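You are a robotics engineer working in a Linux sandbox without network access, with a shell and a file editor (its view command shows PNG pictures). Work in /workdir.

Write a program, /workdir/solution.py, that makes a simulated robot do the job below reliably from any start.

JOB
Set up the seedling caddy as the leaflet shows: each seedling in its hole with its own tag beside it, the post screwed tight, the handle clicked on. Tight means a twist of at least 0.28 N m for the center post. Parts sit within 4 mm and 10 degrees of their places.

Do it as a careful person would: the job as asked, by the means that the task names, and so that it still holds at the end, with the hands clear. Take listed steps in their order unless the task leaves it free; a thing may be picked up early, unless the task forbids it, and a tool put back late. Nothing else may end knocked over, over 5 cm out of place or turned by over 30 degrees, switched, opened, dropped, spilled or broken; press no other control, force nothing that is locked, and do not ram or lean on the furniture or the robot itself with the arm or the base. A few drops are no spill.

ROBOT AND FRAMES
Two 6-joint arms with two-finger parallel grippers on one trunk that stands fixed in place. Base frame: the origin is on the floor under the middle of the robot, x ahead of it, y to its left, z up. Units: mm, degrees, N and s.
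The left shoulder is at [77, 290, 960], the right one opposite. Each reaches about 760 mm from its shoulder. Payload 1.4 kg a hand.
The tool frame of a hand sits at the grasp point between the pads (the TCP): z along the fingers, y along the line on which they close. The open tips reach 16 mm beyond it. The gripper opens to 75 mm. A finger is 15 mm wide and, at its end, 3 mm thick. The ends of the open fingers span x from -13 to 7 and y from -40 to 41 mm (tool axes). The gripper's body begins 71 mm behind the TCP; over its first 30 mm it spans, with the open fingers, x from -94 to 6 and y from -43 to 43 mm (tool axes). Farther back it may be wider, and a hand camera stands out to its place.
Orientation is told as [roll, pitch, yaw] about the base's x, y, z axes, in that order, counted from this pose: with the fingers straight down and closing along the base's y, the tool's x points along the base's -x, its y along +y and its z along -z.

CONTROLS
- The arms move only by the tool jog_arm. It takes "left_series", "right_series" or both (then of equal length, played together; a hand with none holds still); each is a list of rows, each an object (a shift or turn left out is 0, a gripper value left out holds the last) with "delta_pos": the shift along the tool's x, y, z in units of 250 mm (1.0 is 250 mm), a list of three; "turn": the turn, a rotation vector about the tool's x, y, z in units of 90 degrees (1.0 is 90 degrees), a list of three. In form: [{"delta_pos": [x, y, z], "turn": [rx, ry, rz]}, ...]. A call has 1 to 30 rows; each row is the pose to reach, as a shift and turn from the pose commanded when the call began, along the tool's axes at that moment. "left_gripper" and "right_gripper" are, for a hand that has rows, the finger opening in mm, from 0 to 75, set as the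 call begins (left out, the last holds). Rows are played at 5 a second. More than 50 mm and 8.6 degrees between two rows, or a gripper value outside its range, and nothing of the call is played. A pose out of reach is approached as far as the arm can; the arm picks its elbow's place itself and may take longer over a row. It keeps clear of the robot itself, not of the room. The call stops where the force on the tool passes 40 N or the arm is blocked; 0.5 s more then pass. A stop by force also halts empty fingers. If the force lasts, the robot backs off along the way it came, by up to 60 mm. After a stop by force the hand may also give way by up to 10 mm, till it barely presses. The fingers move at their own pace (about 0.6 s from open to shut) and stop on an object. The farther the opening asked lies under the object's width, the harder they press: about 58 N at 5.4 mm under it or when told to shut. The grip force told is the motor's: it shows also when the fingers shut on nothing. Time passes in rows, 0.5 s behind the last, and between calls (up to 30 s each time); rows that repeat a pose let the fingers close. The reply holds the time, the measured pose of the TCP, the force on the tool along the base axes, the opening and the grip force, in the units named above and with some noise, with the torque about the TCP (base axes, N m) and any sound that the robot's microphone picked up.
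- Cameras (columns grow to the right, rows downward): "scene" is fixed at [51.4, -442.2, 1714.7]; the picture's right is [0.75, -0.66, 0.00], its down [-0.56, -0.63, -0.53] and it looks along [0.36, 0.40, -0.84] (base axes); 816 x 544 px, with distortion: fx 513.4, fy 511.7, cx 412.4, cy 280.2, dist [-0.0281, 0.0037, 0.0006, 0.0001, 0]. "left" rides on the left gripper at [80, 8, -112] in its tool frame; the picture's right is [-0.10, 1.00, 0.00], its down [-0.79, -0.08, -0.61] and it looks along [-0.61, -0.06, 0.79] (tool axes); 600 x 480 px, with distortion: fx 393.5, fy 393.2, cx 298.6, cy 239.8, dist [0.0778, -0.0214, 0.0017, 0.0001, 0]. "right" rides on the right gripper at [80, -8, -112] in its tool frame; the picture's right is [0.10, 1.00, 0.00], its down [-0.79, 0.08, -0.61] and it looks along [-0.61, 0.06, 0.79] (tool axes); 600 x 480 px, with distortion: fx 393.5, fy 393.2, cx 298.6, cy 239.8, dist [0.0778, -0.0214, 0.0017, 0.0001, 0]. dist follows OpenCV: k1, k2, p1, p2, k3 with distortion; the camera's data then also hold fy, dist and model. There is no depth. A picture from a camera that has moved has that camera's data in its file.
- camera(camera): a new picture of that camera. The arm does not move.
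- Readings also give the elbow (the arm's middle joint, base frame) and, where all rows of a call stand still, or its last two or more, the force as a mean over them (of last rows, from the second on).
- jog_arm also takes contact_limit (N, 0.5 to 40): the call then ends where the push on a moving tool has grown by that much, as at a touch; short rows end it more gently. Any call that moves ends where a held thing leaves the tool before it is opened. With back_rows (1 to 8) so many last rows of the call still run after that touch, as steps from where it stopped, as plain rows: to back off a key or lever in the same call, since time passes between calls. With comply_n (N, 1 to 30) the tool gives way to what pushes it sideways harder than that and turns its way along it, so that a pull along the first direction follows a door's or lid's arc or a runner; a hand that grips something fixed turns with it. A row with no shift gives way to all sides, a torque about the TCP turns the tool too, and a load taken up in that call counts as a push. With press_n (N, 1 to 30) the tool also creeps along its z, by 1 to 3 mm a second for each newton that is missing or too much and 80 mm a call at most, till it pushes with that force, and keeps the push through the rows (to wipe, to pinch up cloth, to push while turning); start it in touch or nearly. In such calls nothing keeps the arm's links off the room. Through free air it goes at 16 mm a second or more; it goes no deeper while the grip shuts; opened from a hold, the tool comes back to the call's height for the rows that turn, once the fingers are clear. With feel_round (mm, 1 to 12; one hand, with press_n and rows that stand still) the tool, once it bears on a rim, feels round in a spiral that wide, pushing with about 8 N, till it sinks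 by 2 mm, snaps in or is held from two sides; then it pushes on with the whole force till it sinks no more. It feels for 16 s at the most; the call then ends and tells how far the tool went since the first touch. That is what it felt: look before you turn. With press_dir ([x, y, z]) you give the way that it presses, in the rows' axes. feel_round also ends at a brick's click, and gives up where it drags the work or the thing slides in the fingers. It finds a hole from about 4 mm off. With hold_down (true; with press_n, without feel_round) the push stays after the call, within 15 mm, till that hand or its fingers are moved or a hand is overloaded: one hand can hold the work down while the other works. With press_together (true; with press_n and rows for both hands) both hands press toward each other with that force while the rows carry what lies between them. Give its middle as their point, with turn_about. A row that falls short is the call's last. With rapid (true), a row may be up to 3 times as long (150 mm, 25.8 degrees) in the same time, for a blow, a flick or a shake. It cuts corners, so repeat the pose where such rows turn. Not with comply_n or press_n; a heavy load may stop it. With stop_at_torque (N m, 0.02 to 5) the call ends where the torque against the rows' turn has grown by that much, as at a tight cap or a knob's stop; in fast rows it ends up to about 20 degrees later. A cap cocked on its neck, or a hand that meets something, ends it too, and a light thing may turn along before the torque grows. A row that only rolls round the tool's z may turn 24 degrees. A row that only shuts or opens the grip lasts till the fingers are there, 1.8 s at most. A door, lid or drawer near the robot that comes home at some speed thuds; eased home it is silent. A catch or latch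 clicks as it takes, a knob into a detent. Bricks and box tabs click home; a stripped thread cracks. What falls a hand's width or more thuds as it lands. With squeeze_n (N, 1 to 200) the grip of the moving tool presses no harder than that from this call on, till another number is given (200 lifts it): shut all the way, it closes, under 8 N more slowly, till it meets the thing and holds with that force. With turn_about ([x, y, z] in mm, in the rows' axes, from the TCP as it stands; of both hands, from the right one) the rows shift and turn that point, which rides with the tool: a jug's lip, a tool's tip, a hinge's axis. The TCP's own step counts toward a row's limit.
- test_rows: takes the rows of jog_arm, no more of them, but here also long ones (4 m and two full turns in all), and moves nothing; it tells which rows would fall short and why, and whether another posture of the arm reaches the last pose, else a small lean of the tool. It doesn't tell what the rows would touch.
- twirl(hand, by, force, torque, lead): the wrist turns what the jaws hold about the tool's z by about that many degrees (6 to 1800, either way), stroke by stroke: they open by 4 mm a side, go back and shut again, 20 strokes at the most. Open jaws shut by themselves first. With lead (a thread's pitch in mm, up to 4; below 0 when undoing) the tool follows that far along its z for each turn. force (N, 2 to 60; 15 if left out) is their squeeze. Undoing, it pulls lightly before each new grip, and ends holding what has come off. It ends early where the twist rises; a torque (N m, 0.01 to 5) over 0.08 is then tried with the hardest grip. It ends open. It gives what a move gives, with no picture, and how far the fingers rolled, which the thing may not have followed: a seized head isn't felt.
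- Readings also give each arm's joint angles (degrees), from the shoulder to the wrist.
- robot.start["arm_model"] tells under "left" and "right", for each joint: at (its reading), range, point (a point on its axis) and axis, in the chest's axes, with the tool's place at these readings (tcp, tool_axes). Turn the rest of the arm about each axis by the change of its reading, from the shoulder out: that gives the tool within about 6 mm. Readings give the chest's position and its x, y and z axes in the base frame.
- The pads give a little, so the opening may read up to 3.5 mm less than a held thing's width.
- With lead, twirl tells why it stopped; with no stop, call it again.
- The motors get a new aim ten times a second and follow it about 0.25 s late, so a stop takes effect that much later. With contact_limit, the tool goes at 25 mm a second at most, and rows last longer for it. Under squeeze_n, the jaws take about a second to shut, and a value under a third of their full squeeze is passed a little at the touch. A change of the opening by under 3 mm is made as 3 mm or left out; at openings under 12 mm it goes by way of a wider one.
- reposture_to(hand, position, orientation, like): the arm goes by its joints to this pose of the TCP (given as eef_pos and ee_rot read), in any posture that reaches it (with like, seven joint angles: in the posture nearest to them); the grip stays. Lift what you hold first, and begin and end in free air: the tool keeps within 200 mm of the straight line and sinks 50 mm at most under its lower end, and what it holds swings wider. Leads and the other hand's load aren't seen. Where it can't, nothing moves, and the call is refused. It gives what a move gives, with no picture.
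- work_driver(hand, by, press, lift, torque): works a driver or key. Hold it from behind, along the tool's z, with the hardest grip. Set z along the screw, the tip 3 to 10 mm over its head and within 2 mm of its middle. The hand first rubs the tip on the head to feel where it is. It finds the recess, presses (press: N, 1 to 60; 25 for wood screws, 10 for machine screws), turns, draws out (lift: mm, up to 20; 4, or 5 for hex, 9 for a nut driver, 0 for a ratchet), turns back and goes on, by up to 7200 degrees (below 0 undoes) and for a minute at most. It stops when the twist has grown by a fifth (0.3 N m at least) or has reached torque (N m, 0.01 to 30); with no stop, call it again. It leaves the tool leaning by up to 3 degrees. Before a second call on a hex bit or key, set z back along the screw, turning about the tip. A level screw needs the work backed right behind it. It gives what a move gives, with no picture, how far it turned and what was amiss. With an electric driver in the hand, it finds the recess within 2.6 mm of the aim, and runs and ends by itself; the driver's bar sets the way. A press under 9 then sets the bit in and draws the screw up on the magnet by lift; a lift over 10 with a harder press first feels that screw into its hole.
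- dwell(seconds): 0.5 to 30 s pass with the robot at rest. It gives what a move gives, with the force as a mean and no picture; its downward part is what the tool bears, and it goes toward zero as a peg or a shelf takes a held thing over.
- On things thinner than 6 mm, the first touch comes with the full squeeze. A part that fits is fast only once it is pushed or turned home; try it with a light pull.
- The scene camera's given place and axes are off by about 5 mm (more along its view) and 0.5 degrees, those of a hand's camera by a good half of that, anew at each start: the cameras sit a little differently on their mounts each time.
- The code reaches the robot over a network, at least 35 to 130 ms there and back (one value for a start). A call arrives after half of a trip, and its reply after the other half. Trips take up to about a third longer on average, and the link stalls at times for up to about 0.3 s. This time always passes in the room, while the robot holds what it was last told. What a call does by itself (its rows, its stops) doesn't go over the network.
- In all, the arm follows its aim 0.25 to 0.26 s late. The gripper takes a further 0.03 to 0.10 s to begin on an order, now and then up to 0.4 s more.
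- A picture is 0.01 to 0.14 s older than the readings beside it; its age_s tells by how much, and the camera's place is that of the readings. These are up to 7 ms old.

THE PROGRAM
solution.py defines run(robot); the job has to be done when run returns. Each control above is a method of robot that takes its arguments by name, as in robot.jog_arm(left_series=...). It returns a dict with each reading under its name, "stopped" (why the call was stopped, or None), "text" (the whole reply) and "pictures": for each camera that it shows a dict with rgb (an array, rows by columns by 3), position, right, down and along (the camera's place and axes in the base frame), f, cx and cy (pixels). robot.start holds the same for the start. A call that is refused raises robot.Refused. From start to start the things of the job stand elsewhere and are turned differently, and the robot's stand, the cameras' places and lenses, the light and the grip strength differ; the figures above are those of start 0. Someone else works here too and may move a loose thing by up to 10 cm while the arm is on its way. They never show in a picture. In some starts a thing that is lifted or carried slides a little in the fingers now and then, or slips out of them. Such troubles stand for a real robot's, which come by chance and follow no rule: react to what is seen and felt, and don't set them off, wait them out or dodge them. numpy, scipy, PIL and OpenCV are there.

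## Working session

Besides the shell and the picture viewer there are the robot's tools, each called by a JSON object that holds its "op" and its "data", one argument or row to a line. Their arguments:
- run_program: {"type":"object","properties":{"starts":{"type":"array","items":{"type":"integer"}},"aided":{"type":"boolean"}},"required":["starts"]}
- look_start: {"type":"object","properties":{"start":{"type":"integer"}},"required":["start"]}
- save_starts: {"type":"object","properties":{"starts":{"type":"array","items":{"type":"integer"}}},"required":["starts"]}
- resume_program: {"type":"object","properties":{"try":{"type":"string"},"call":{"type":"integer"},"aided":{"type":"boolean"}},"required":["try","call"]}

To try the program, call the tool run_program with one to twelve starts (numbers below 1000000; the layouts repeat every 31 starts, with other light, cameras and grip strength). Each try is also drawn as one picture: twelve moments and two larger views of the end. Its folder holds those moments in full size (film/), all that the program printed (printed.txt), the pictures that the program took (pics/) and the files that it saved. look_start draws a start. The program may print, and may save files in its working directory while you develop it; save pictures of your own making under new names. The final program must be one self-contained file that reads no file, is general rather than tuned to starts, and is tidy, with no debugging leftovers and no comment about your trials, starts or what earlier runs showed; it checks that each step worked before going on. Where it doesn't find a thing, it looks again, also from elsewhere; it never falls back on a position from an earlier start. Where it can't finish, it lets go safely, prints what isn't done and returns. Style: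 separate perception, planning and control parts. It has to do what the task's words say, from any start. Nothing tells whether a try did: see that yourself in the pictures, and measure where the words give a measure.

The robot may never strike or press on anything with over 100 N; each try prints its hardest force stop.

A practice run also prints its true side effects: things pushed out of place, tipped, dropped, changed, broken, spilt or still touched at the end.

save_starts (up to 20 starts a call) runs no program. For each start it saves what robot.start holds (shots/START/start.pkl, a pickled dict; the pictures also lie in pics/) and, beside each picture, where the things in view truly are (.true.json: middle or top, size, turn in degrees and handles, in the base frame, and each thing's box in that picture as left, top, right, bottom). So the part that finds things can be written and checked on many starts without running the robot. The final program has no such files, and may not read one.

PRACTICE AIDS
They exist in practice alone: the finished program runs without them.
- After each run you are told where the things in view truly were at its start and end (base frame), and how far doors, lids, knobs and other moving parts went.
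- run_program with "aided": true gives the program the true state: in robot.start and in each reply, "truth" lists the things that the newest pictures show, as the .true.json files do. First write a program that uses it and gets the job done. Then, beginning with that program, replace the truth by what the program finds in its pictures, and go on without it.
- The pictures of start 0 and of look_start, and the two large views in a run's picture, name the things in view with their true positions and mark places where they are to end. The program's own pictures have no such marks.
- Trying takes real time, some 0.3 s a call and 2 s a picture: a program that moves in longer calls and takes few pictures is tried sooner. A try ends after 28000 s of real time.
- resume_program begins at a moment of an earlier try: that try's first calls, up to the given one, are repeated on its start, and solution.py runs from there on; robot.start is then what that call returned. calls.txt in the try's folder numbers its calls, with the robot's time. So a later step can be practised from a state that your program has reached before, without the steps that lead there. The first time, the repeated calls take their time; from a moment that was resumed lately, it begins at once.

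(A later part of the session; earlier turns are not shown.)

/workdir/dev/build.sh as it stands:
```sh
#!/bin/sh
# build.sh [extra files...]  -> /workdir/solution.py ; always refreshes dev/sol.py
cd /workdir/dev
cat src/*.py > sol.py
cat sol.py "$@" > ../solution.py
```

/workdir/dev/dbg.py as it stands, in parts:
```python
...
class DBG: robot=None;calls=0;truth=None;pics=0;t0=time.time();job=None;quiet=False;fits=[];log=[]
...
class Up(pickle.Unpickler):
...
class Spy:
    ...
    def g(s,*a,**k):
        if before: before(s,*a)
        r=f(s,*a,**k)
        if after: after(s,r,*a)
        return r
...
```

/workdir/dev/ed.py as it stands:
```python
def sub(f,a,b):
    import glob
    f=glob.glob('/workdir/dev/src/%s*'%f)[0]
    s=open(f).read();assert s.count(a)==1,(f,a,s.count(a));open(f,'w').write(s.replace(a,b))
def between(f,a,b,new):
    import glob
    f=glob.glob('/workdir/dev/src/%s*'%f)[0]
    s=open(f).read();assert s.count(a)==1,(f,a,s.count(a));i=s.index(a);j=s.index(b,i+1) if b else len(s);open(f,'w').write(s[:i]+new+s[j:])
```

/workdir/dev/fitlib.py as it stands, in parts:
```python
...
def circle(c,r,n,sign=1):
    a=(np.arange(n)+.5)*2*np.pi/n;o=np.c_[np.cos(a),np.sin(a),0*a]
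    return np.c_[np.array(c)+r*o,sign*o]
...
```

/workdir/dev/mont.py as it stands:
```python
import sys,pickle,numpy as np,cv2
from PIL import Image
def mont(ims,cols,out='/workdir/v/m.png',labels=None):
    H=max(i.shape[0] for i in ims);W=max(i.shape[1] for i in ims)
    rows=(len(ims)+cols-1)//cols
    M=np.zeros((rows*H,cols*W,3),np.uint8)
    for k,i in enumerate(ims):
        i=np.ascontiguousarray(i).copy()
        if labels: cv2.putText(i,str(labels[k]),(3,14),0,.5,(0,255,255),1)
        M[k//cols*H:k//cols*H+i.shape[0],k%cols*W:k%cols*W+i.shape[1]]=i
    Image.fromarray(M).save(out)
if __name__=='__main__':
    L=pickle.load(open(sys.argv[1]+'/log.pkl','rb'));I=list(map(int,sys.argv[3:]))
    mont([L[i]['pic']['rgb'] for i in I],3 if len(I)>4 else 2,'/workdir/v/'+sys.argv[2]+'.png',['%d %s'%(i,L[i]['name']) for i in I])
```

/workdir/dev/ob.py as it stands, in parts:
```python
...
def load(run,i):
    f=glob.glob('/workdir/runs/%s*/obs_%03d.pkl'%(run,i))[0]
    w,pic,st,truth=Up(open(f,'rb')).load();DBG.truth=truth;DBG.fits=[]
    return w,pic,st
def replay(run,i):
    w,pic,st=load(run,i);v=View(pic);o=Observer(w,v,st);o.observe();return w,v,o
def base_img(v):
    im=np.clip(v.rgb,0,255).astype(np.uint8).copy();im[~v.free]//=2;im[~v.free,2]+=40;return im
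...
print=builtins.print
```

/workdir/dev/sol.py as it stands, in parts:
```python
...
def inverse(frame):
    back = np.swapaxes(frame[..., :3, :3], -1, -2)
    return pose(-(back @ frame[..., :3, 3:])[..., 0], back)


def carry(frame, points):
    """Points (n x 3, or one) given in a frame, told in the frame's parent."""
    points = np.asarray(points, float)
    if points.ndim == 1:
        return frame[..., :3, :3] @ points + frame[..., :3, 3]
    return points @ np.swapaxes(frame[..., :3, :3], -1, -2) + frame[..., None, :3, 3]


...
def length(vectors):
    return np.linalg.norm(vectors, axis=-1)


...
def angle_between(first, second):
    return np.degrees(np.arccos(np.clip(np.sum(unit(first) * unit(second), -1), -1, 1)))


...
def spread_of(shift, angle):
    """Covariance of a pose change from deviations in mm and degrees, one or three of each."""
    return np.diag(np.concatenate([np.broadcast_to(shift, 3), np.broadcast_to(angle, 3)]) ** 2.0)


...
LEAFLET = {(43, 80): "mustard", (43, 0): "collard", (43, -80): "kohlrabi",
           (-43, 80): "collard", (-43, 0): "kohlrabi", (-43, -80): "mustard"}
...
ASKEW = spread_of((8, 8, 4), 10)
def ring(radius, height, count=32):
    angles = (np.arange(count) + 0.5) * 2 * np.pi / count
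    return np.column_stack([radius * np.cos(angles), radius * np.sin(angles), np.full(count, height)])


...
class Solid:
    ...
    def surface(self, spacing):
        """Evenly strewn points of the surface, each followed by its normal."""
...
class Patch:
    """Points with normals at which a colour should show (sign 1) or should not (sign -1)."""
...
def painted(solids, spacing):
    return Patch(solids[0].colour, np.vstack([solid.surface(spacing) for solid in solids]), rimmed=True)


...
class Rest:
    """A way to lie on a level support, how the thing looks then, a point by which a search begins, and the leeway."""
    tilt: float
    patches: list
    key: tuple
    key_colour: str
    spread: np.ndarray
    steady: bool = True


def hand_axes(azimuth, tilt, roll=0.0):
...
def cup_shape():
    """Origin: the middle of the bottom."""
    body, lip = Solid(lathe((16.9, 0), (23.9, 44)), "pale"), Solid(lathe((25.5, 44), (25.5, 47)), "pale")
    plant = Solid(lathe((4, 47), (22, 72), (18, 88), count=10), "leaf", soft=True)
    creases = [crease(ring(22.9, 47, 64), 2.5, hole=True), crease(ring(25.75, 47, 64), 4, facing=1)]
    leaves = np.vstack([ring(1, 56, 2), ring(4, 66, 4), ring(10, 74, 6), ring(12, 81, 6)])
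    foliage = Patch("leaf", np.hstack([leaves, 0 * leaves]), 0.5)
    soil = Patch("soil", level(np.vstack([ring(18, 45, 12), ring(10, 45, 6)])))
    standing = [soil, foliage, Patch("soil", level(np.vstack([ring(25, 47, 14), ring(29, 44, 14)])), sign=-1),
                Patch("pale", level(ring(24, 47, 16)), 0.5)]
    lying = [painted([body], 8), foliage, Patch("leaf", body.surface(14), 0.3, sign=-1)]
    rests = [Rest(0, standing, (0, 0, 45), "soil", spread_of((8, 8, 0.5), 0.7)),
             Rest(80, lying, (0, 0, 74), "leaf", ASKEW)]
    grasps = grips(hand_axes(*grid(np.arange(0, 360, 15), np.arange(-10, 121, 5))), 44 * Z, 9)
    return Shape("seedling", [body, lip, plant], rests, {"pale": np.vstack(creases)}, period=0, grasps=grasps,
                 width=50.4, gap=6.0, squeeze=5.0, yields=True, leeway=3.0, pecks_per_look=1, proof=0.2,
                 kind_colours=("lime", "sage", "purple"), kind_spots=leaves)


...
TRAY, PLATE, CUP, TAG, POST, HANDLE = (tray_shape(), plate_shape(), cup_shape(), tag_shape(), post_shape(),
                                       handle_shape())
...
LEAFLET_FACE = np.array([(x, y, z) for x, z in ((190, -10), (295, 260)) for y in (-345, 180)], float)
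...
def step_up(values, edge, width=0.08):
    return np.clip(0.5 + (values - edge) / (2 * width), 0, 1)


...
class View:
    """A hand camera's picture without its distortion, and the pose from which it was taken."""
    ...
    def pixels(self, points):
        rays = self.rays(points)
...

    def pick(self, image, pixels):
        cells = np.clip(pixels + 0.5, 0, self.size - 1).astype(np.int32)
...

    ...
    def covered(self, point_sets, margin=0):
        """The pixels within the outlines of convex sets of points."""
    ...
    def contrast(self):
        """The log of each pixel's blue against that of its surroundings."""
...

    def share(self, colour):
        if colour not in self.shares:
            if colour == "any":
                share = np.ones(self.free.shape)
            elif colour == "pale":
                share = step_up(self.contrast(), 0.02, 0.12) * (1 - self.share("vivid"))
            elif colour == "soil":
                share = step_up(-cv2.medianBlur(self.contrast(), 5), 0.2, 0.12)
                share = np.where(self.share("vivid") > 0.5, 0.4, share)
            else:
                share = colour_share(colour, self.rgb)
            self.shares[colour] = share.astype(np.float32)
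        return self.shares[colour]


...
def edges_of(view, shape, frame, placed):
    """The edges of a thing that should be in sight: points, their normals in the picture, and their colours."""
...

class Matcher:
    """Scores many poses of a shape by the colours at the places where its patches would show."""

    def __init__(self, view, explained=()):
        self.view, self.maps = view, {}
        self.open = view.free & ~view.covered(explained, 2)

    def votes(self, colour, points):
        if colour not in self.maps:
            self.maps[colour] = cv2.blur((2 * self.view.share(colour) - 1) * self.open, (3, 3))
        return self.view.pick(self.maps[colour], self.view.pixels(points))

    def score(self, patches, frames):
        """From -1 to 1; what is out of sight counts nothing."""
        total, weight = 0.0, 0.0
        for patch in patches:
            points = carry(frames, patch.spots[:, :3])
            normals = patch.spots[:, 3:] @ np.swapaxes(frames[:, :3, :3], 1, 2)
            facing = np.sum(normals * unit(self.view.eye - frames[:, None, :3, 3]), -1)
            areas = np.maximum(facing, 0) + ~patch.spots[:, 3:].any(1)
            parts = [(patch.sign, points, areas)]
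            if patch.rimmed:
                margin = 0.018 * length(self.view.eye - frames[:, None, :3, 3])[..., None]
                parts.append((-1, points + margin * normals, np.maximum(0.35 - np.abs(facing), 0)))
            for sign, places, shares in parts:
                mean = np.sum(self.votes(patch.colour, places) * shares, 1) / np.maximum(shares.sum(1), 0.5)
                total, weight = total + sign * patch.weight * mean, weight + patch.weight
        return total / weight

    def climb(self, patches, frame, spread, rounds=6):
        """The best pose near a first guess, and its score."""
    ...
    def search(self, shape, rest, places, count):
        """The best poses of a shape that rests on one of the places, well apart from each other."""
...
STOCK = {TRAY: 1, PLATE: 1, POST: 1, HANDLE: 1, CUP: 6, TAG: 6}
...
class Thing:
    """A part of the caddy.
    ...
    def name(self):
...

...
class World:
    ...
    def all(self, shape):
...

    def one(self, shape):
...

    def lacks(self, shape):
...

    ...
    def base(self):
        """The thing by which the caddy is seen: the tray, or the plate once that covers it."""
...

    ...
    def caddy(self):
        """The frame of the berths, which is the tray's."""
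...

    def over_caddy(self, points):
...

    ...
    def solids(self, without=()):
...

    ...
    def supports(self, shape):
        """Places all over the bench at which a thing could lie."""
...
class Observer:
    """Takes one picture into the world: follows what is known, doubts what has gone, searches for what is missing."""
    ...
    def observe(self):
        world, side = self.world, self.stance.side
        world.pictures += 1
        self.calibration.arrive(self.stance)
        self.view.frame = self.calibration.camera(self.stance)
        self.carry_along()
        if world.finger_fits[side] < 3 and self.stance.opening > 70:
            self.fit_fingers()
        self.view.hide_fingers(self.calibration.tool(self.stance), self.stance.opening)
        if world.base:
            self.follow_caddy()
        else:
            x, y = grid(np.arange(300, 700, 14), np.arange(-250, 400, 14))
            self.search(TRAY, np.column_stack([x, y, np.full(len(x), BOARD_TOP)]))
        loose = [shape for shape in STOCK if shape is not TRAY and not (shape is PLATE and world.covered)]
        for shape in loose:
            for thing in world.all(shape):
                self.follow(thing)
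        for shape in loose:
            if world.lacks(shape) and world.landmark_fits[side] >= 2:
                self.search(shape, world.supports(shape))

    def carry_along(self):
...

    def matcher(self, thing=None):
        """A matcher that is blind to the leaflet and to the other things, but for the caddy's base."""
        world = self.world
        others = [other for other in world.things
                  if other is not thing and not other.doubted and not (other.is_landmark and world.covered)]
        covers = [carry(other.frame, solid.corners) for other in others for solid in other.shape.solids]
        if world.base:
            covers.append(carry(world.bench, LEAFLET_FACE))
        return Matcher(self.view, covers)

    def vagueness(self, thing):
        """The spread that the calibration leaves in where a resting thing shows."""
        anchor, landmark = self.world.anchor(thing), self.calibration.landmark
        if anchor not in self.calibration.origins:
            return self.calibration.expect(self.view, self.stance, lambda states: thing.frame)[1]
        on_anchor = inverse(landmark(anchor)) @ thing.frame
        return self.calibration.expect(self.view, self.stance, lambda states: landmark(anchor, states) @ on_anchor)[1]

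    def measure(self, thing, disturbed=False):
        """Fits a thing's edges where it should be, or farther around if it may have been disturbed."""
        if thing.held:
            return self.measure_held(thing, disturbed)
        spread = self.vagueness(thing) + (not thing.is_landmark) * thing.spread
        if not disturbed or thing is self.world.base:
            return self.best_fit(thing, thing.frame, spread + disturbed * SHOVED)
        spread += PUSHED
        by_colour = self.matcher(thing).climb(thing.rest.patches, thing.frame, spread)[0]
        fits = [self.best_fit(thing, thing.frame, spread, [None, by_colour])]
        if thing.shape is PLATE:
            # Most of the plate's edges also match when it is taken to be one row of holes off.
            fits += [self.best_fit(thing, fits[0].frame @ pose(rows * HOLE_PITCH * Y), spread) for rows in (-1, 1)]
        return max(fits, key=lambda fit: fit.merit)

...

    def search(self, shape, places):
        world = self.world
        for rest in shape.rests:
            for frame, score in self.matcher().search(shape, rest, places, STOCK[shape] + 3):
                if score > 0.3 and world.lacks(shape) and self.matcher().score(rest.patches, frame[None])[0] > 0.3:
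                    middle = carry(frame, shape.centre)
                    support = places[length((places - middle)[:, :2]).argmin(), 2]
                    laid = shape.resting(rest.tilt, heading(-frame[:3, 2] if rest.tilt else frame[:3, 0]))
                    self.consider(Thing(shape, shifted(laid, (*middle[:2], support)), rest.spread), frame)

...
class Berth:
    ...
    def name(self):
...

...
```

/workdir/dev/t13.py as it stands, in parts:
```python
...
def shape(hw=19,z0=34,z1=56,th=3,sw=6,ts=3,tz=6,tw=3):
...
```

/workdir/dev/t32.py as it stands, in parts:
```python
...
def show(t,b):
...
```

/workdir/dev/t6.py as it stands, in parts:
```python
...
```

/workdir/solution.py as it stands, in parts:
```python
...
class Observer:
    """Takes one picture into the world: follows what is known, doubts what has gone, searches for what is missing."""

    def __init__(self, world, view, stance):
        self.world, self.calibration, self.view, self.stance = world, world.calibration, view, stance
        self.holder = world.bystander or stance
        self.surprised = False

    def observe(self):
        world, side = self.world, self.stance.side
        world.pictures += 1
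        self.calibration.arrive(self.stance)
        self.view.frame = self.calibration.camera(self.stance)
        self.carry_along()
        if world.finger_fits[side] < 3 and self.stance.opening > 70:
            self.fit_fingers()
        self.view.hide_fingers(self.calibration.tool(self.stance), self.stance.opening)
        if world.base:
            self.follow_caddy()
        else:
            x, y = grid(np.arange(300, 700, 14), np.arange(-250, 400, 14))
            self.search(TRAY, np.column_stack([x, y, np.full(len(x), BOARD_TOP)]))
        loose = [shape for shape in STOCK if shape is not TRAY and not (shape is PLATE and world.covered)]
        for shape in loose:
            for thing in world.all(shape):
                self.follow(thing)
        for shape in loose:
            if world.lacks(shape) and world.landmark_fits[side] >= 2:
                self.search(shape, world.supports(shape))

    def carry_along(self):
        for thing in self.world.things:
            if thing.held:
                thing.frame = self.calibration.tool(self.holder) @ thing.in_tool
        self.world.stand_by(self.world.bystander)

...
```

```bash
cd /workdir/dev && cat > /tmp/p1.py <<'EOF'
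from ed import *
sub('20','''    """A way to lie on a level support, how the thing looks then, a point by which a search begins, and the leeway."""
''','''    """A way to lie on a level support, how the thing looks then, a point by which a search begins, and the leeway.

    A thing that does not stand out from the plate has other patches for there.
    """
''')
sub('20','''    steady: bool = True
''','''    steady: bool = True
    on_plate: list = None
''')
sub('20','''    rests = [Rest(0, standing, (0, 0, 45), "soil", spread_of((8, 8, 0.5), 0.7)),
             Rest(80, lying, (0, 0, 74), "leaf", ASKEW)]''','''    rests = [Rest(0, standing, (0, 0, 45), "soil", spread_of((8, 8, 0.5), 0.7)),
             Rest(80, lying, (0, 0, 74), "leaf", ASKEW, on_plate=[Patch("plain", body.surface(8)), foliage])]''')
sub('40','''            elif colour == "pale":
                share = step_up(self.contrast(), 0.02, 0.12) * (1 - self.share("vivid"))
''','''            elif colour in ("pale", "plain"):
                share = step_up(self.contrast(), 0.02 if colour == "pale" else -0.5, 0.12) * (1 - self.share("vivid"))
''')
sub('47','''                self.search(shape, world.supports(shape))
''','''                places = world.supports(shape)
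                on_plate = world.over_caddy(places) & world.covered
                self.search(shape, places[~on_plate])
                self.search(shape, places[on_plate], on_plate=True)
''')
between('47','    def matcher(self','        covers = [','''    def matcher(self, thing=None, on_plate=False):
        """A matcher that is blind to the leaflet and to the other things, but for what the thing may lie on."""
        world = self.world
        others = [other for other in world.things
                  if other is not thing and not other.doubted and not (other.is_landmark and on_plate)]
''')
sub('47','''        by_colour = self.matcher(thing).climb(thing.rest.patches, thing.frame, spread)[0]
''','''        by_colour = self.matcher(thing, self.world.covered).climb(thing.rest.patches, thing.frame, spread)[0]
''')
between('47','    def search(self, shape, places):','                    middle = carry(frame','''    def search(self, shape, places, on_plate=False):
        world, matcher = self.world, functools.partial(self.matcher, None, on_plate)
        for rest in shape.rests if len(places) else ():
            rest = replace(rest, patches=on_plate and rest.on_plate or rest.patches)
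            for frame, score in matcher().search(shape, rest, places, STOCK[shape] + 3):
                if score > 0.3 and world.lacks(shape) and matcher().score(rest.patches, frame[None])[0] > 0.3:
''')
EOF
PYTHONPATH=. python3 /tmp/p1.py && ./build.sh && cat > t76.py <<'EOF'
from ob import *
import sys,time
w0,_,_=load('054',104)
rel=[inverse(w0.caddy)@t.frame for t in w0.all(CUP) if t.tilt>60]
for i in [44,45,46,47,50,51,52,54,55,62,63,65,66,67,68,69,85,86,87,90,101,102]:
    out=[]
    for k in (0,1):
        w,pic,st=load('054',i)
        # make exactly cup k the missing one
        for t in [t for t in w.all(CUP) if t.doubted or t.tilt>60]: w.things.remove(t)
        while len(w.all(CUP))>4:
            c=w.all(CUP); d=[(length(a.middle-b.middle),a) for a in c for b in c if a is not b]
            w.things.remove(max(c,key=lambda t:-t.last_seen))
        t=Thing(CUP,w.caddy@rel[1-k],spread_of(2,2));t.settled=True;w.things.append(t)
        before=set(w.things);t0=time.time()
        v=View(pic);o=Observer(w,v,st);o.observe()
        new=[t for t in w.things if t not in before]
        out.append(('%.1fs '%(time.time()-t0))+' '.join('%s d=%.0f a=%.0f'%(t.name[:4],length(t.middle-carry(w.caddy@rel[k],CUP.centre)),angle_between(t.frame[:3,2],(w.caddy@rel[k])[:3,2])) for t in new))
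    print(i,' | '.join('%-30s'%o for o in out))
EOF
python3 t76.py
```

```text
44 0.8s                           | 0.8s                          
45 0.5s kohl d=1 a=0              | 0.7s                          
46 0.6s kohl d=1 a=2              | 0.7s                          
47 0.7s                           | 0.7s                          
50 0.4s kohl d=1 a=1              | 0.3s                          
51 0.5s kohl d=3 a=3              | 0.8s                          
52 0.4s                           | 0.3s                          
54 0.5s kohl d=0 a=1              | 0.3s                          
55 0.5s kohl d=4 a=7              | 0.8s                          
62 0.8s                           | 0.9s                          
63 0.5s kohl d=3 a=9              | 0.6s                          
65 0.8s                           | 0.6s                          
66 0.6s kohl d=1 a=1              | 0.8s                          
67 0.8s                           | 0.8s                          
68 0.7s                           | 0.7s                          
69 0.7s                           | 0.8s                          
85 0.4s kohl d=4 a=1              | 0.3s                          
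86 0.5s kohl d=3 a=1              | 0.7s                          
87 0.6s kohl d=2 a=2              | 0.9s                          
90 0.8s                           | 0.7s                          
101 0.7s                           | 0.6s                          
102 0.5s kohl d=2 a=2              | 0.8s                          
```

```bash
cd /workdir/dev && cat > t77.py <<'EOF'
from ob import *
import sys,time
w0,_,_=load('054',104)
rel=[inverse(w0.caddy)@t.frame for t in w0.all(CUP) if t.tilt>60]
ims=[]
for i in [44,62,66,69,90,102]:
    w,pic,st=load('054',i)
    for t in [t for t in w.all(CUP) if t.doubted or t.tilt>60]: w.things.remove(t)
    t=Thing(CUP,w.caddy@rel[0],spread_of(2,2));t.settled=True;w.things.append(t)
    v=View(pic);o=Observer(w,v,st);o.observe()
    f=w.caddy@rel[1];rest=replace(CUP.rests[1],patches=CUP.rests[1].on_plate)
    m=o.matcher(None,True);pl=w.supports(CUP);pl=pl[w.over_caddy(pl)]
    print(i,len(w.all(CUP)),'true score %.2f'%m.score(rest.patches,f[None])[0],'key vote %.2f'%m.votes('leaf',carry(f,(0,0,74))[None])[0],
       [(int(length(carry(g,CUP.centre)-carry(f,CUP.centre))),int(angle_between(g[:3,2],f[:3,2])),round(float(s),2)) for g,s in m.search(CUP,rest,pl,9)])
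    im=base_img(v);im[~m.open]//=2
    for p in v.pixels(carry(f,rest.patches[0].spots[::3,:3])).astype(int): cv2.circle(im,tuple(p.tolist()),1,(0,255,255),-1)
    for p in v.pixels(carry(f,rest.patches[1].spots[:,:3])).astype(int): cv2.circle(im,tuple(p.tolist()),1,(255,0,0),-1)
    ims.append(im[:370])
mont(ims,3)
EOF
python3 t77.py
```

```text
44 5 true score 0.29 key vote 1.00 [(96, 63, 0.95), (103, 63, 0.9), (56, 10, 0.83), (98, 79, 0.86), (87, 46, 0.79), (47, 7, 0.75), (90, 45, 0.74), (28, 47, 0.58), (36, 50, 0.6)]
62 5 true score 0.24 key vote 0.00 [(33, 40, 0.53), (110, 125, 0.56), (50, 11, 0.57), (60, 57, 0.45), (38, 47, 0.48), (104, 77, 0.43), (106, 149, 0.32), (88, 55, 0.49), (125, 51, 0.26)]
66 5 true score 0.56 key vote 1.00 [(88, 162, 0.86), (95, 52, 0.82), (81, 143, 0.94), (113, 63, 0.78), (106, 86, 0.84), (95, 157, 0.83), (76, 85, 0.83), (47, 16, 0.86), (98, 21, 0.74)]
69 5 true score 0.22 key vote 1.00 [(99, 78, 1.0), (78, 139, 0.99), (196, 139, 0.98), (78, 78, 0.99), (124, 140, 0.99), (104, 13, 0.95), (191, 140, 0.94), (190, 159, 0.88), (123, 83, 0.94)]
90 5 true score 0.59 key vote 1.00 [(86, 156, 0.94), (96, 14, 0.95), (100, 153, 0.92), (105, 160, 0.91), (84, 148, 0.92), (125, 153, 0.86), (109, 118, 0.84), (52, 4, 0.92), (90, 7, 0.85)]
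102 5 true score 0.48 key vote 1.00 [(100, 76, 0.83), (76, 140, 0.83), (70, 91, 0.78), (133, 67, 0.73), (29, 27, 0.75), (90, 48, 0.77), (48, 18, 0.72), (83, 88, 0.69), (93, 22, 0.64)]
```

View /workdir/v/m.png

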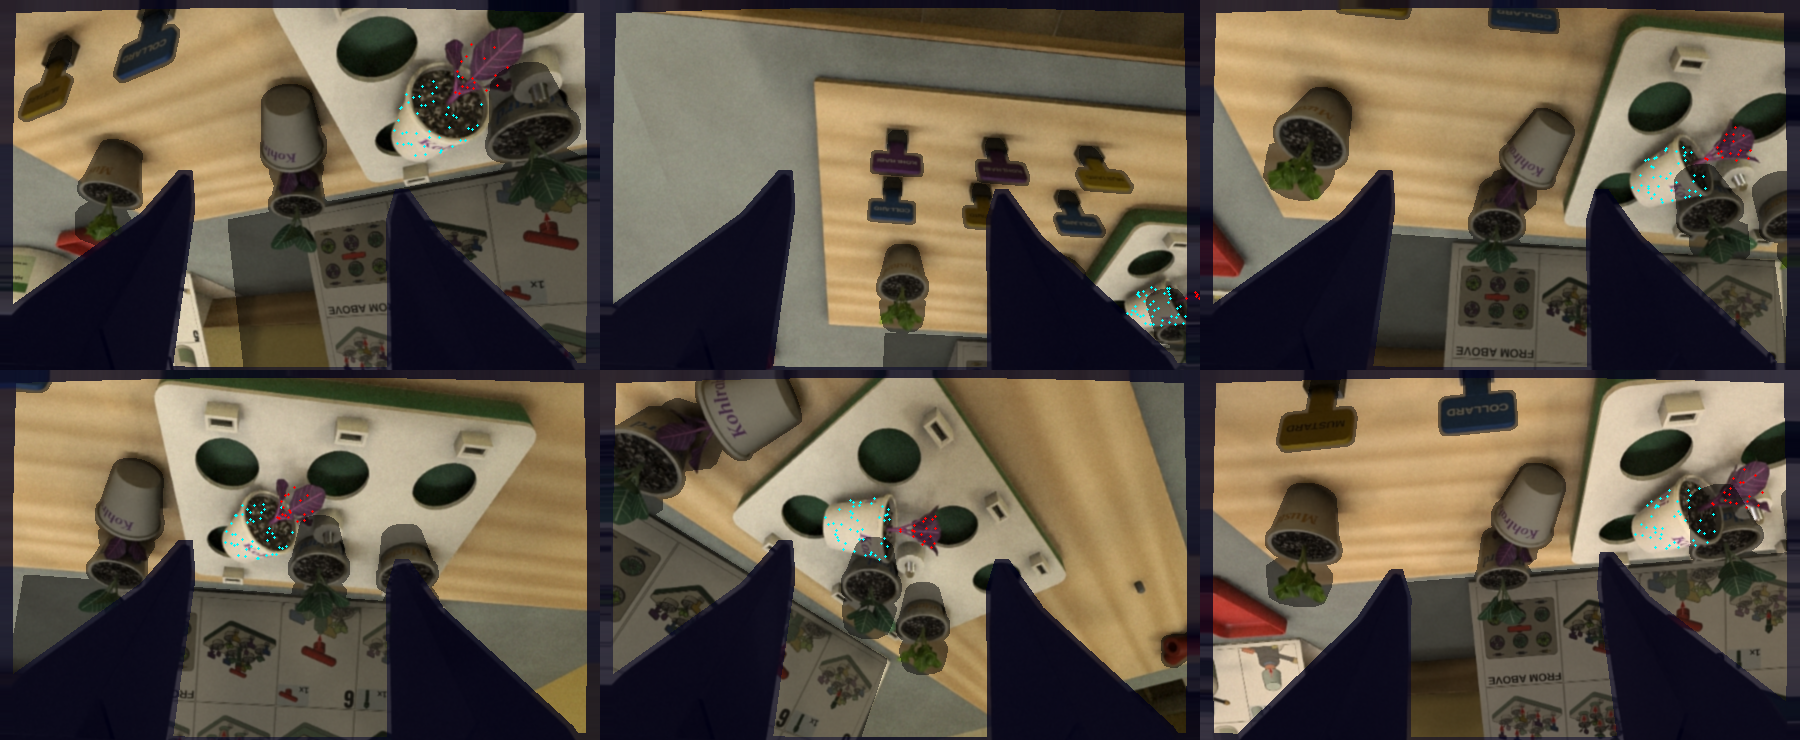

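```bash
cd /workdir/dev && cat > /tmp/p2.py <<'EOF'
from ed import *
sub('20','''    lying = [painted([body], 8), foliage, Patch("leaf", body.surface(14), 0.3, sign=-1)]
''','''    wall = Patch("pale", body.surface(8)[body.surface(8)[:, 5] < 0.9], rimmed=True)
    lying = [foliage, replace(soil, weight=0.3), Patch("leaf", body.surface(14), 0.3, sign=-1)]
''')
sub('20','''Rest(80, lying, (0, 0, 74), "leaf", ASKEW, on_plate=[Patch("plain", body.surface(8)), foliage])]''',
'''Rest(80, [wall, *lying], (0, 0, 74), "leaf", ASKEW, on_plate=[Patch("plain", wall.spots), *lying])]''')
between('40','class Matcher','    def score(','''class Matcher:
    """Scores many poses of a shape by the colours at the places where its patches would show."""

    def __init__(self, view, explained, decoys):
        """Explained pixels count for no colour, and decoys for no green one."""
        self.view, self.maps = view, {}
        self.open, self.decoys = view.free & ~explained, decoys

    def votes(self, colour, points):
        if colour not in self.maps:
            share = self.view.share(colour)
            votes = (2 * share - 1) * self.open * ~(self.decoys & (self.view.share("green") * share > 0.25))
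            self.maps[colour] = cv2.blur(votes, (3, 3))
        return self.view.pick(self.maps[colour], self.view.pixels(points))

''')
between('47','    def matcher(self','    def vagueness','''    def matcher(self, thing=None, on_plate=False):
        """A matcher that is blind to the leaflet and the other things; on the plate, only to what shows of the tray."""
        world, view = self.world, self.view
        others = [other for other in world.things
                  if other is not thing and not other.doubted and not (other.is_landmark and on_plate)]
        covers = [carry(other.frame, solid.corners) for other in others for solid in other.shape.solids]
        if world.base:
            covers.append(carry(world.bench, LEAFLET_FACE))
        tray = False
        if on_plate:
            outside, face = (view.covered([carry(part.frame, part.shape.solids[0].corners)], 2)
                             for part in (world.one(TRAY), world.base))
            tray = outside & ~face | view.covered([carry(world.base.frame, ring(23, 0) + (*at, 0)) for at in LEAFLET], 2)
        return Matcher(view, view.covered(covers, 2), tray)

''')
EOF
PYTHONPATH=. python3 /tmp/p2.py; grep -n "Matcher(" src/*; sed -n '/^def tray_shape/,/^def plate/p' src/20_shapes* | head -14; grep -n "^def ring" -A4 src/*
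```

```text
src/47_world.py:231:        return Matcher(view, view.covered(covers, 2), tray)
src/47_world.py:318:        for frame, _ in Matcher(self.view).search(base.shape, base.rest, places, 2):
def tray_shape():
    """Origin: on the board, under the stud."""
    pan = Solid(np.vstack([rounded(97, 121, 12, 0), rounded(97.6, 121.5, 12, 25.1)]))
    stud = Solid(lathe((3.8, 25.4), (3.8, STUD_TIP - 1), (3.2, STUD_TIP), count=16), "steel")
    patches = [Patch("green", level(crease(rounded(83, 107, 12, 20), 25)[:, :3])),
               Patch("green", level(crease(rounded(116, 140, 12, 20), 25)[:, :3]), sign=-1)]
    rest = Rest(0, patches, (0, 0, 20), "green", spread_of((40, 40, 0.3), (0.05, 0.05, 8)))
    creases = {"green": crease(rounded(97.85, 121.75, 12, 25.1), 4, facing=-1),
               "rim": crease(rounded(97.4, 121.3, 12, 25.1), 4, facing=1)}
    return Shape("tray", [pan, stud], [rest], creases)


def plate_shape():
src/20_shapes.py:22:def ring(radius, height, count=32):
src/20_shapes.py-23-    angles = (np.arange(count) + 0.5) * 2 * np.pi / count
src/20_shapes.py-24-    return np.column_stack([radius * np.cos(angles), radius * np.sin(angles), np.full(count, height)])
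src/20_shapes.py-25-
src/20_shapes.py-26-
```

```bash
cd /workdir/dev && cat > /tmp/p3.py <<'EOF'
from ed import *
between('40','class Matcher','    def score(','''class Matcher:
    """Scores many poses of a shape by the colours at the places where its patches would show."""

    def __init__(self, view, unexplained=True):
        self.view, self.maps, self.open = view, {}, view.free & unexplained

    def votes(self, colour, points):
        if colour not in self.maps:
            self.maps[colour] = cv2.blur((2 * self.view.share(colour) - 1) * self.open, (3, 3))
        return self.view.pick(self.maps[colour], self.view.pixels(points))

''')
between('47','    def matcher(self','    def vagueness','''    def matcher(self, thing=None, on_plate=False):
        """A matcher that is blind to the leaflet and the other things, but for the plate if the thing may lie on it."""
        world, view = self.world, self.view
        others = [other for other in world.things
                  if other is not thing and not other.doubted and not (other.is_landmark and on_plate)]
        covers = [carry(other.frame, solid.corners) for other in others for solid in other.shape.solids]
        if world.base:
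            covers.append(carry(world.bench, LEAFLET_FACE))
        explained = view.covered(covers, 2)
        if on_plate:
            # The tray shows round the plate and through its holes, and is as green as a leaf.
            tray, plate = (view.covered([carry(part.frame, part.shape.solids[0].corners)], margin)
                           for part, margin in ((world.one(TRAY), 3), (world.base, 0)))
            holes = view.covered([carry(world.base.frame, ring(23, 0) + (*at, 0)) for at in LEAFLET], 2)
            explained |= (tray & ~plate | holes) & (view.share("green") > 0.3)
        return Matcher(view, ~explained)

''')
EOF
PYTHONPATH=. python3 /tmp/p3.py; ./build.sh; python3 t77.py; python3 t76.py
```

```text
44 5 true score 0.75 key vote 1.00 [(3, 5, 0.83), (21, 30, 0.72), (39, 60, 0.6), (18, 27, 0.67), (84, 105, 0.35), (16, 32, 0.72), (32, 50, 0.7), (58, 71, 0.33), (72, 70, 0.29)]
62 5 true score 0.29 key vote 0.00 [(39, 40, 0.47), (56, 88, 0.42), (20, 13, 0.38), (70, 117, 0.34), (5, 40, 0.36)]
66 6 true score 0.00 key vote 0.00 []
69 6 true score 0.00 key vote 0.00 []
90 6 true score 0.00 key vote 0.00 [(151, 148, 0.55), (214, 142, 0.56), (117, 151, 0.52), (92, 4, 0.47), (99, 121, 0.45), (163, 131, 0.52), (222, 109, 0.51)]
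102 6 true score 0.00 key vote 0.00 []
44 0.4s                           | 0.7s                          
45 0.4s kohl d=1 a=0              | 0.8s                          
46 0.5s kohl d=1 a=2              | 0.3s                          
47 0.4s                           | 0.3s                          
50 0.4s                           | 0.3s                          
51 0.4s kohl d=5 a=1              | 0.8s                          
52 0.3s                           | 0.3s                          
54 0.5s kohl d=1 a=1              | 0.3s                          
55 0.4s kohl d=4 a=7              | 0.4s                          
62 0.5s                           | 0.7s                          
63 0.4s kohl d=3 a=9              | 0.4s                          
65 0.3s                           | 0.2s                          
66 0.4s kohl d=1 a=1              | 0.6s kohl d=2 a=2             
67 0.5s                           | 0.4s                          
68 0.3s                           | 0.4s kohl d=4 a=1             
69 0.3s                           | 0.4s kohl d=1 a=1             
85 0.4s                           | 0.3s                          
86 0.5s kohl d=3 a=0              | 0.3s                          
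87 0.5s kohl d=1 a=2              | 0.4s                          
90 0.4s kohl d=3 a=2              | 0.5s kohl d=0 a=3             
101 0.3s                           | 0.4s                          
102 0.4s kohl d=2 a=2              | 0.5s kohl d=2 a=1             
```

```bash
cd /workdir/dev && nproc && cat > t78.py <<'EOF'
from ob import *
import sys,time,os,multiprocessing as mp
def one(f):
    try:
        w,pic,st,truth=Up(open(f,'rb')).load()
    except Exception as e: return None
    DBG.truth=truth;DBG.fits=[]
    if not w.covered: return None
    cups=[t for t in w.all(CUP) if not t.held and w.over_caddy(t.middle) and t.tilt<10 and not t.doubted]
    if not cups: return None
    v=View(pic);o=Observer(w,v,st);o.observe()
    # stress: forget all seated cups, and search
    cups=[t for t in w.all(CUP) if not t.held and w.over_caddy(t.middle) and t.tilt<10]
    for t in cups: t.doubted=True;t.settled=False
    before=set(w.things)
    places=w.supports(CUP);on=w.over_caddy(places)
    o.search(CUP,places[~on]);o.search(CUP,places[on],True)
    new=[t for t in w.things if t not in before]
    return f,len(cups),[(round(t.tilt),round(min(length(t.middle-c.middle) for c in cups))) for t in new]
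fs=sorted(glob.glob('/workdir/runs/048*/obs_*.pkl'))[::3]
print(len(fs))
with mp.Pool(os.cpu_count()) as p: R=[r for r in p.map(one,fs,4) if r]
print(len(R),sum(r[1] for r in R),sum(len(r[2]) for r in R))
for f,n,new in R:
    if any(t>20 or d>6 for t,d in new): print(f[14:],n,new)
EOF
OMP_NUM_THREADS=1 timeout 560 python3 t78.py
```

```text
2
563
449 2434 892
048_start217/obs_043.pkl 4 [(0, 17)]
048_start220/obs_026.pkl 1 [(0, 21)]
048_start222/obs_119.pkl 6 [(0, 0), (0, 1), (1, 1), (0, 0), (0, 0), (90, 55)]
048_start229/obs_040.pkl 4 [(99, 306), (1, 2)]
048_start241/obs_053.pkl 4 [(88, 471), (1, 0)]
048_start241/obs_140.pkl 6 [(0, 1), (0, 0), (0, 0), (0, 0), (1, 49)]
048_start244/obs_086.pkl 6 [(1, 7), (0, 0), (0, 0)]
```

```bash
cd /workdir/dev && cat > t79.py <<'EOF'
from ob import *
ims=[]
for run,i in [('048_start222',119),('048_start229',40),('048_start241',53),('048_start241',140),('048_start217',43),('048_start220',26)]:
    w,v,o=replay(run,i)
    cups=[t for t in w.all(CUP) if not t.held and w.over_caddy(t.middle) and t.tilt<10]
    for t in cups: t.doubted=True;t.settled=False
    before=set(w.things)
    places=w.supports(CUP);on=w.over_caddy(places)
    o.search(CUP,places[~on]);o.search(CUP,places[on],True)
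    im=base_img(v)
    for t in w.things:
        if t not in before and (t.tilt>20 or min(length(t.middle-c.middle) for c in cups)>6):
            P,N,C=edges_of(v,CUP,t.frame,w.solids([t]+cups))
            print(run,i,len(P),np.round(carry(inverse(w.caddy),t.middle)),np.round(t.votes,2))
            for p in v.pixels(P).astype(int): cv2.circle(im,tuple(p.tolist()),1,(0,255,255),-1)
    ims.append(im[:370])
mont(ims,3)
EOF
python3 t79.py
```

```text
048_start222 119 36 [  88. -111.   42.] [0.   0.   0.45]
048_start229 40 47 [223. 325.  12.] [0.01 0.75 0.  ]
048_start241 53 0 [333. 451.   5.] [0.01 0.83 0.  ]
048_start241 140 42 [18. 46. 53.] [0.53 0.   0.  ]
048_start217 43 97 [-46.  97.  23.] [0.   0.75 0.  ]
048_start220 26 93 [46. 99. 23.] [0.33 0.   0.  ]
```

View /workdir/v/m.png

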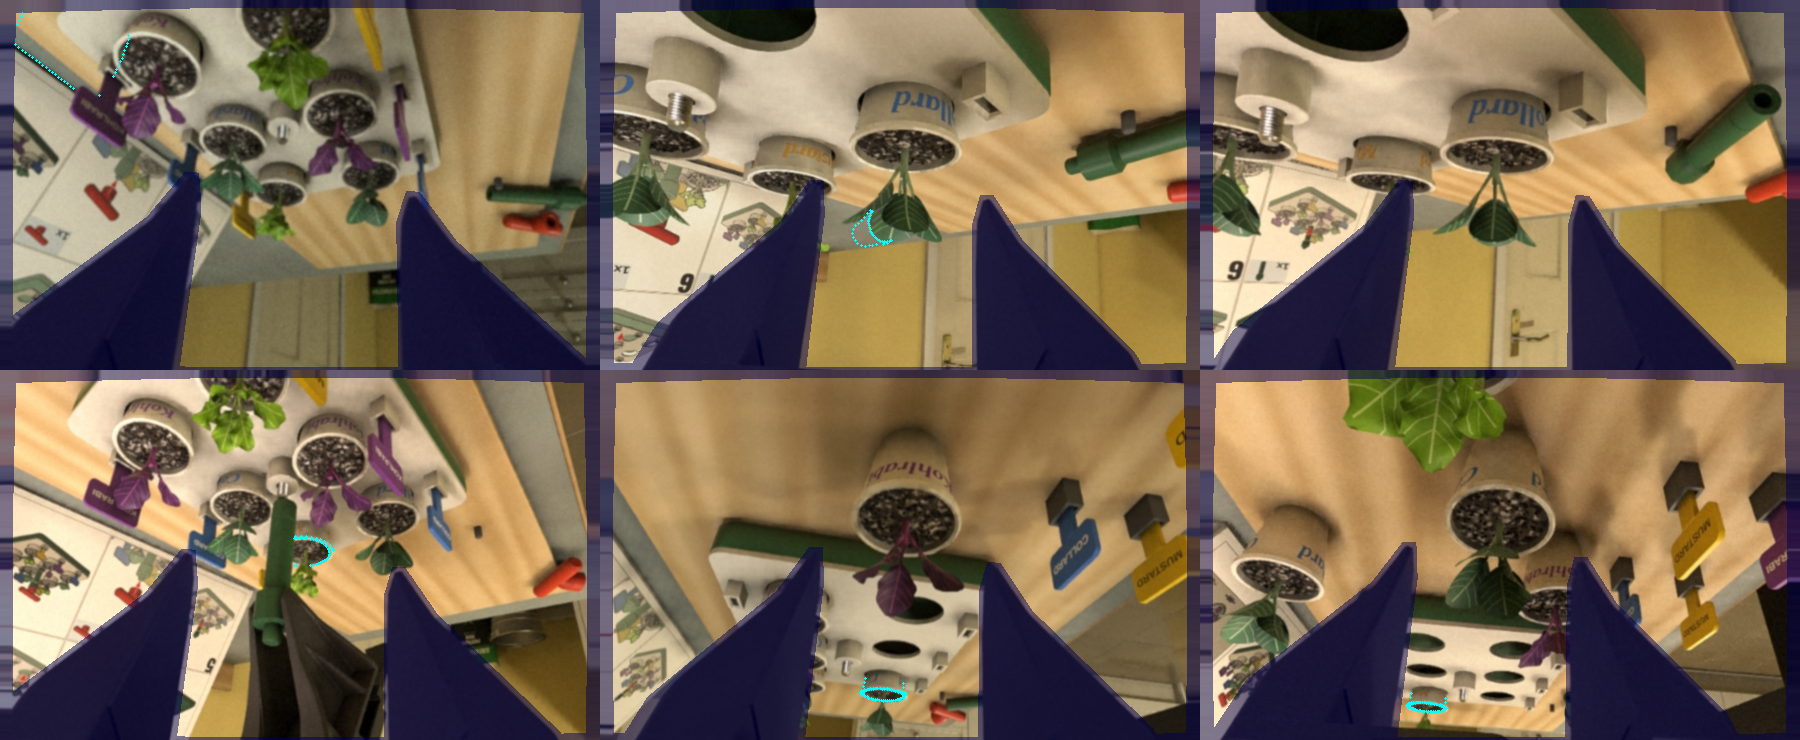

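```bash
cd /workdir/dev && cat > /tmp/p4.py <<'EOF'
from ed import *
between('47','''        for shape in loose:
            if world.lacks(shape)''','    def carry_along','''        for shape in loose:
            if world.lacks(shape) and world.landmark_fits[side] >= 2:
                places = world.supports(shape)
                places = places[angle_between(self.view.eye - places, Z) < self.GRAZING]
                on_plate = world.over_caddy(places) & world.covered
                self.search(shape, places[~on_plate])
                self.search(shape, places[on_plate], on_plate=True)

''')
sub('47','''searches for what is missing."""

''','''searches for what is missing."""
    GRAZING = 68.0

''')
EOF
PYTHONPATH=. python3 /tmp/p4.py; ./build.sh; awk 'length>120' ../solution.py; python3 t76.py | head -8; timeout 500 python3 mock.py 0 7 2>&1 | tail -8
```

```text
44 0.3s                           | 0.6s                          
45 0.3s kohl d=1 a=0              | 0.7s                          
46 0.4s kohl d=1 a=2              | 0.3s                          
47 0.3s                           | 0.3s                          
50 0.4s                           | 0.3s                          
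51 0.4s kohl d=5 a=1              | 0.7s                          
52 0.3s                           | 0.2s                          
54 0.4s kohl d=1 a=1              | 0.3s                          
0 324 6s (324,-120,30) (294,120,30) (385,-119,37) (385,119,37) (324,-119,30) (324,119,30) (294,120,30) (354,-89,29) (264,-104,30) The caddy is set up.
7 363 10s (294,120,30) (294,120,30) (385,-119,37) (385,119,37) (355,119,37) (324,120,30) (294,120,30) (295,-134,37) (352,-104,15) The caddy is set up.
```

```bash
cd /workdir/dev && ./build.sh && rm -rf src_v11 && cp -r src src_v11 && grep -c "DBG\|dbg" ../solution.py
```

```text
0
```

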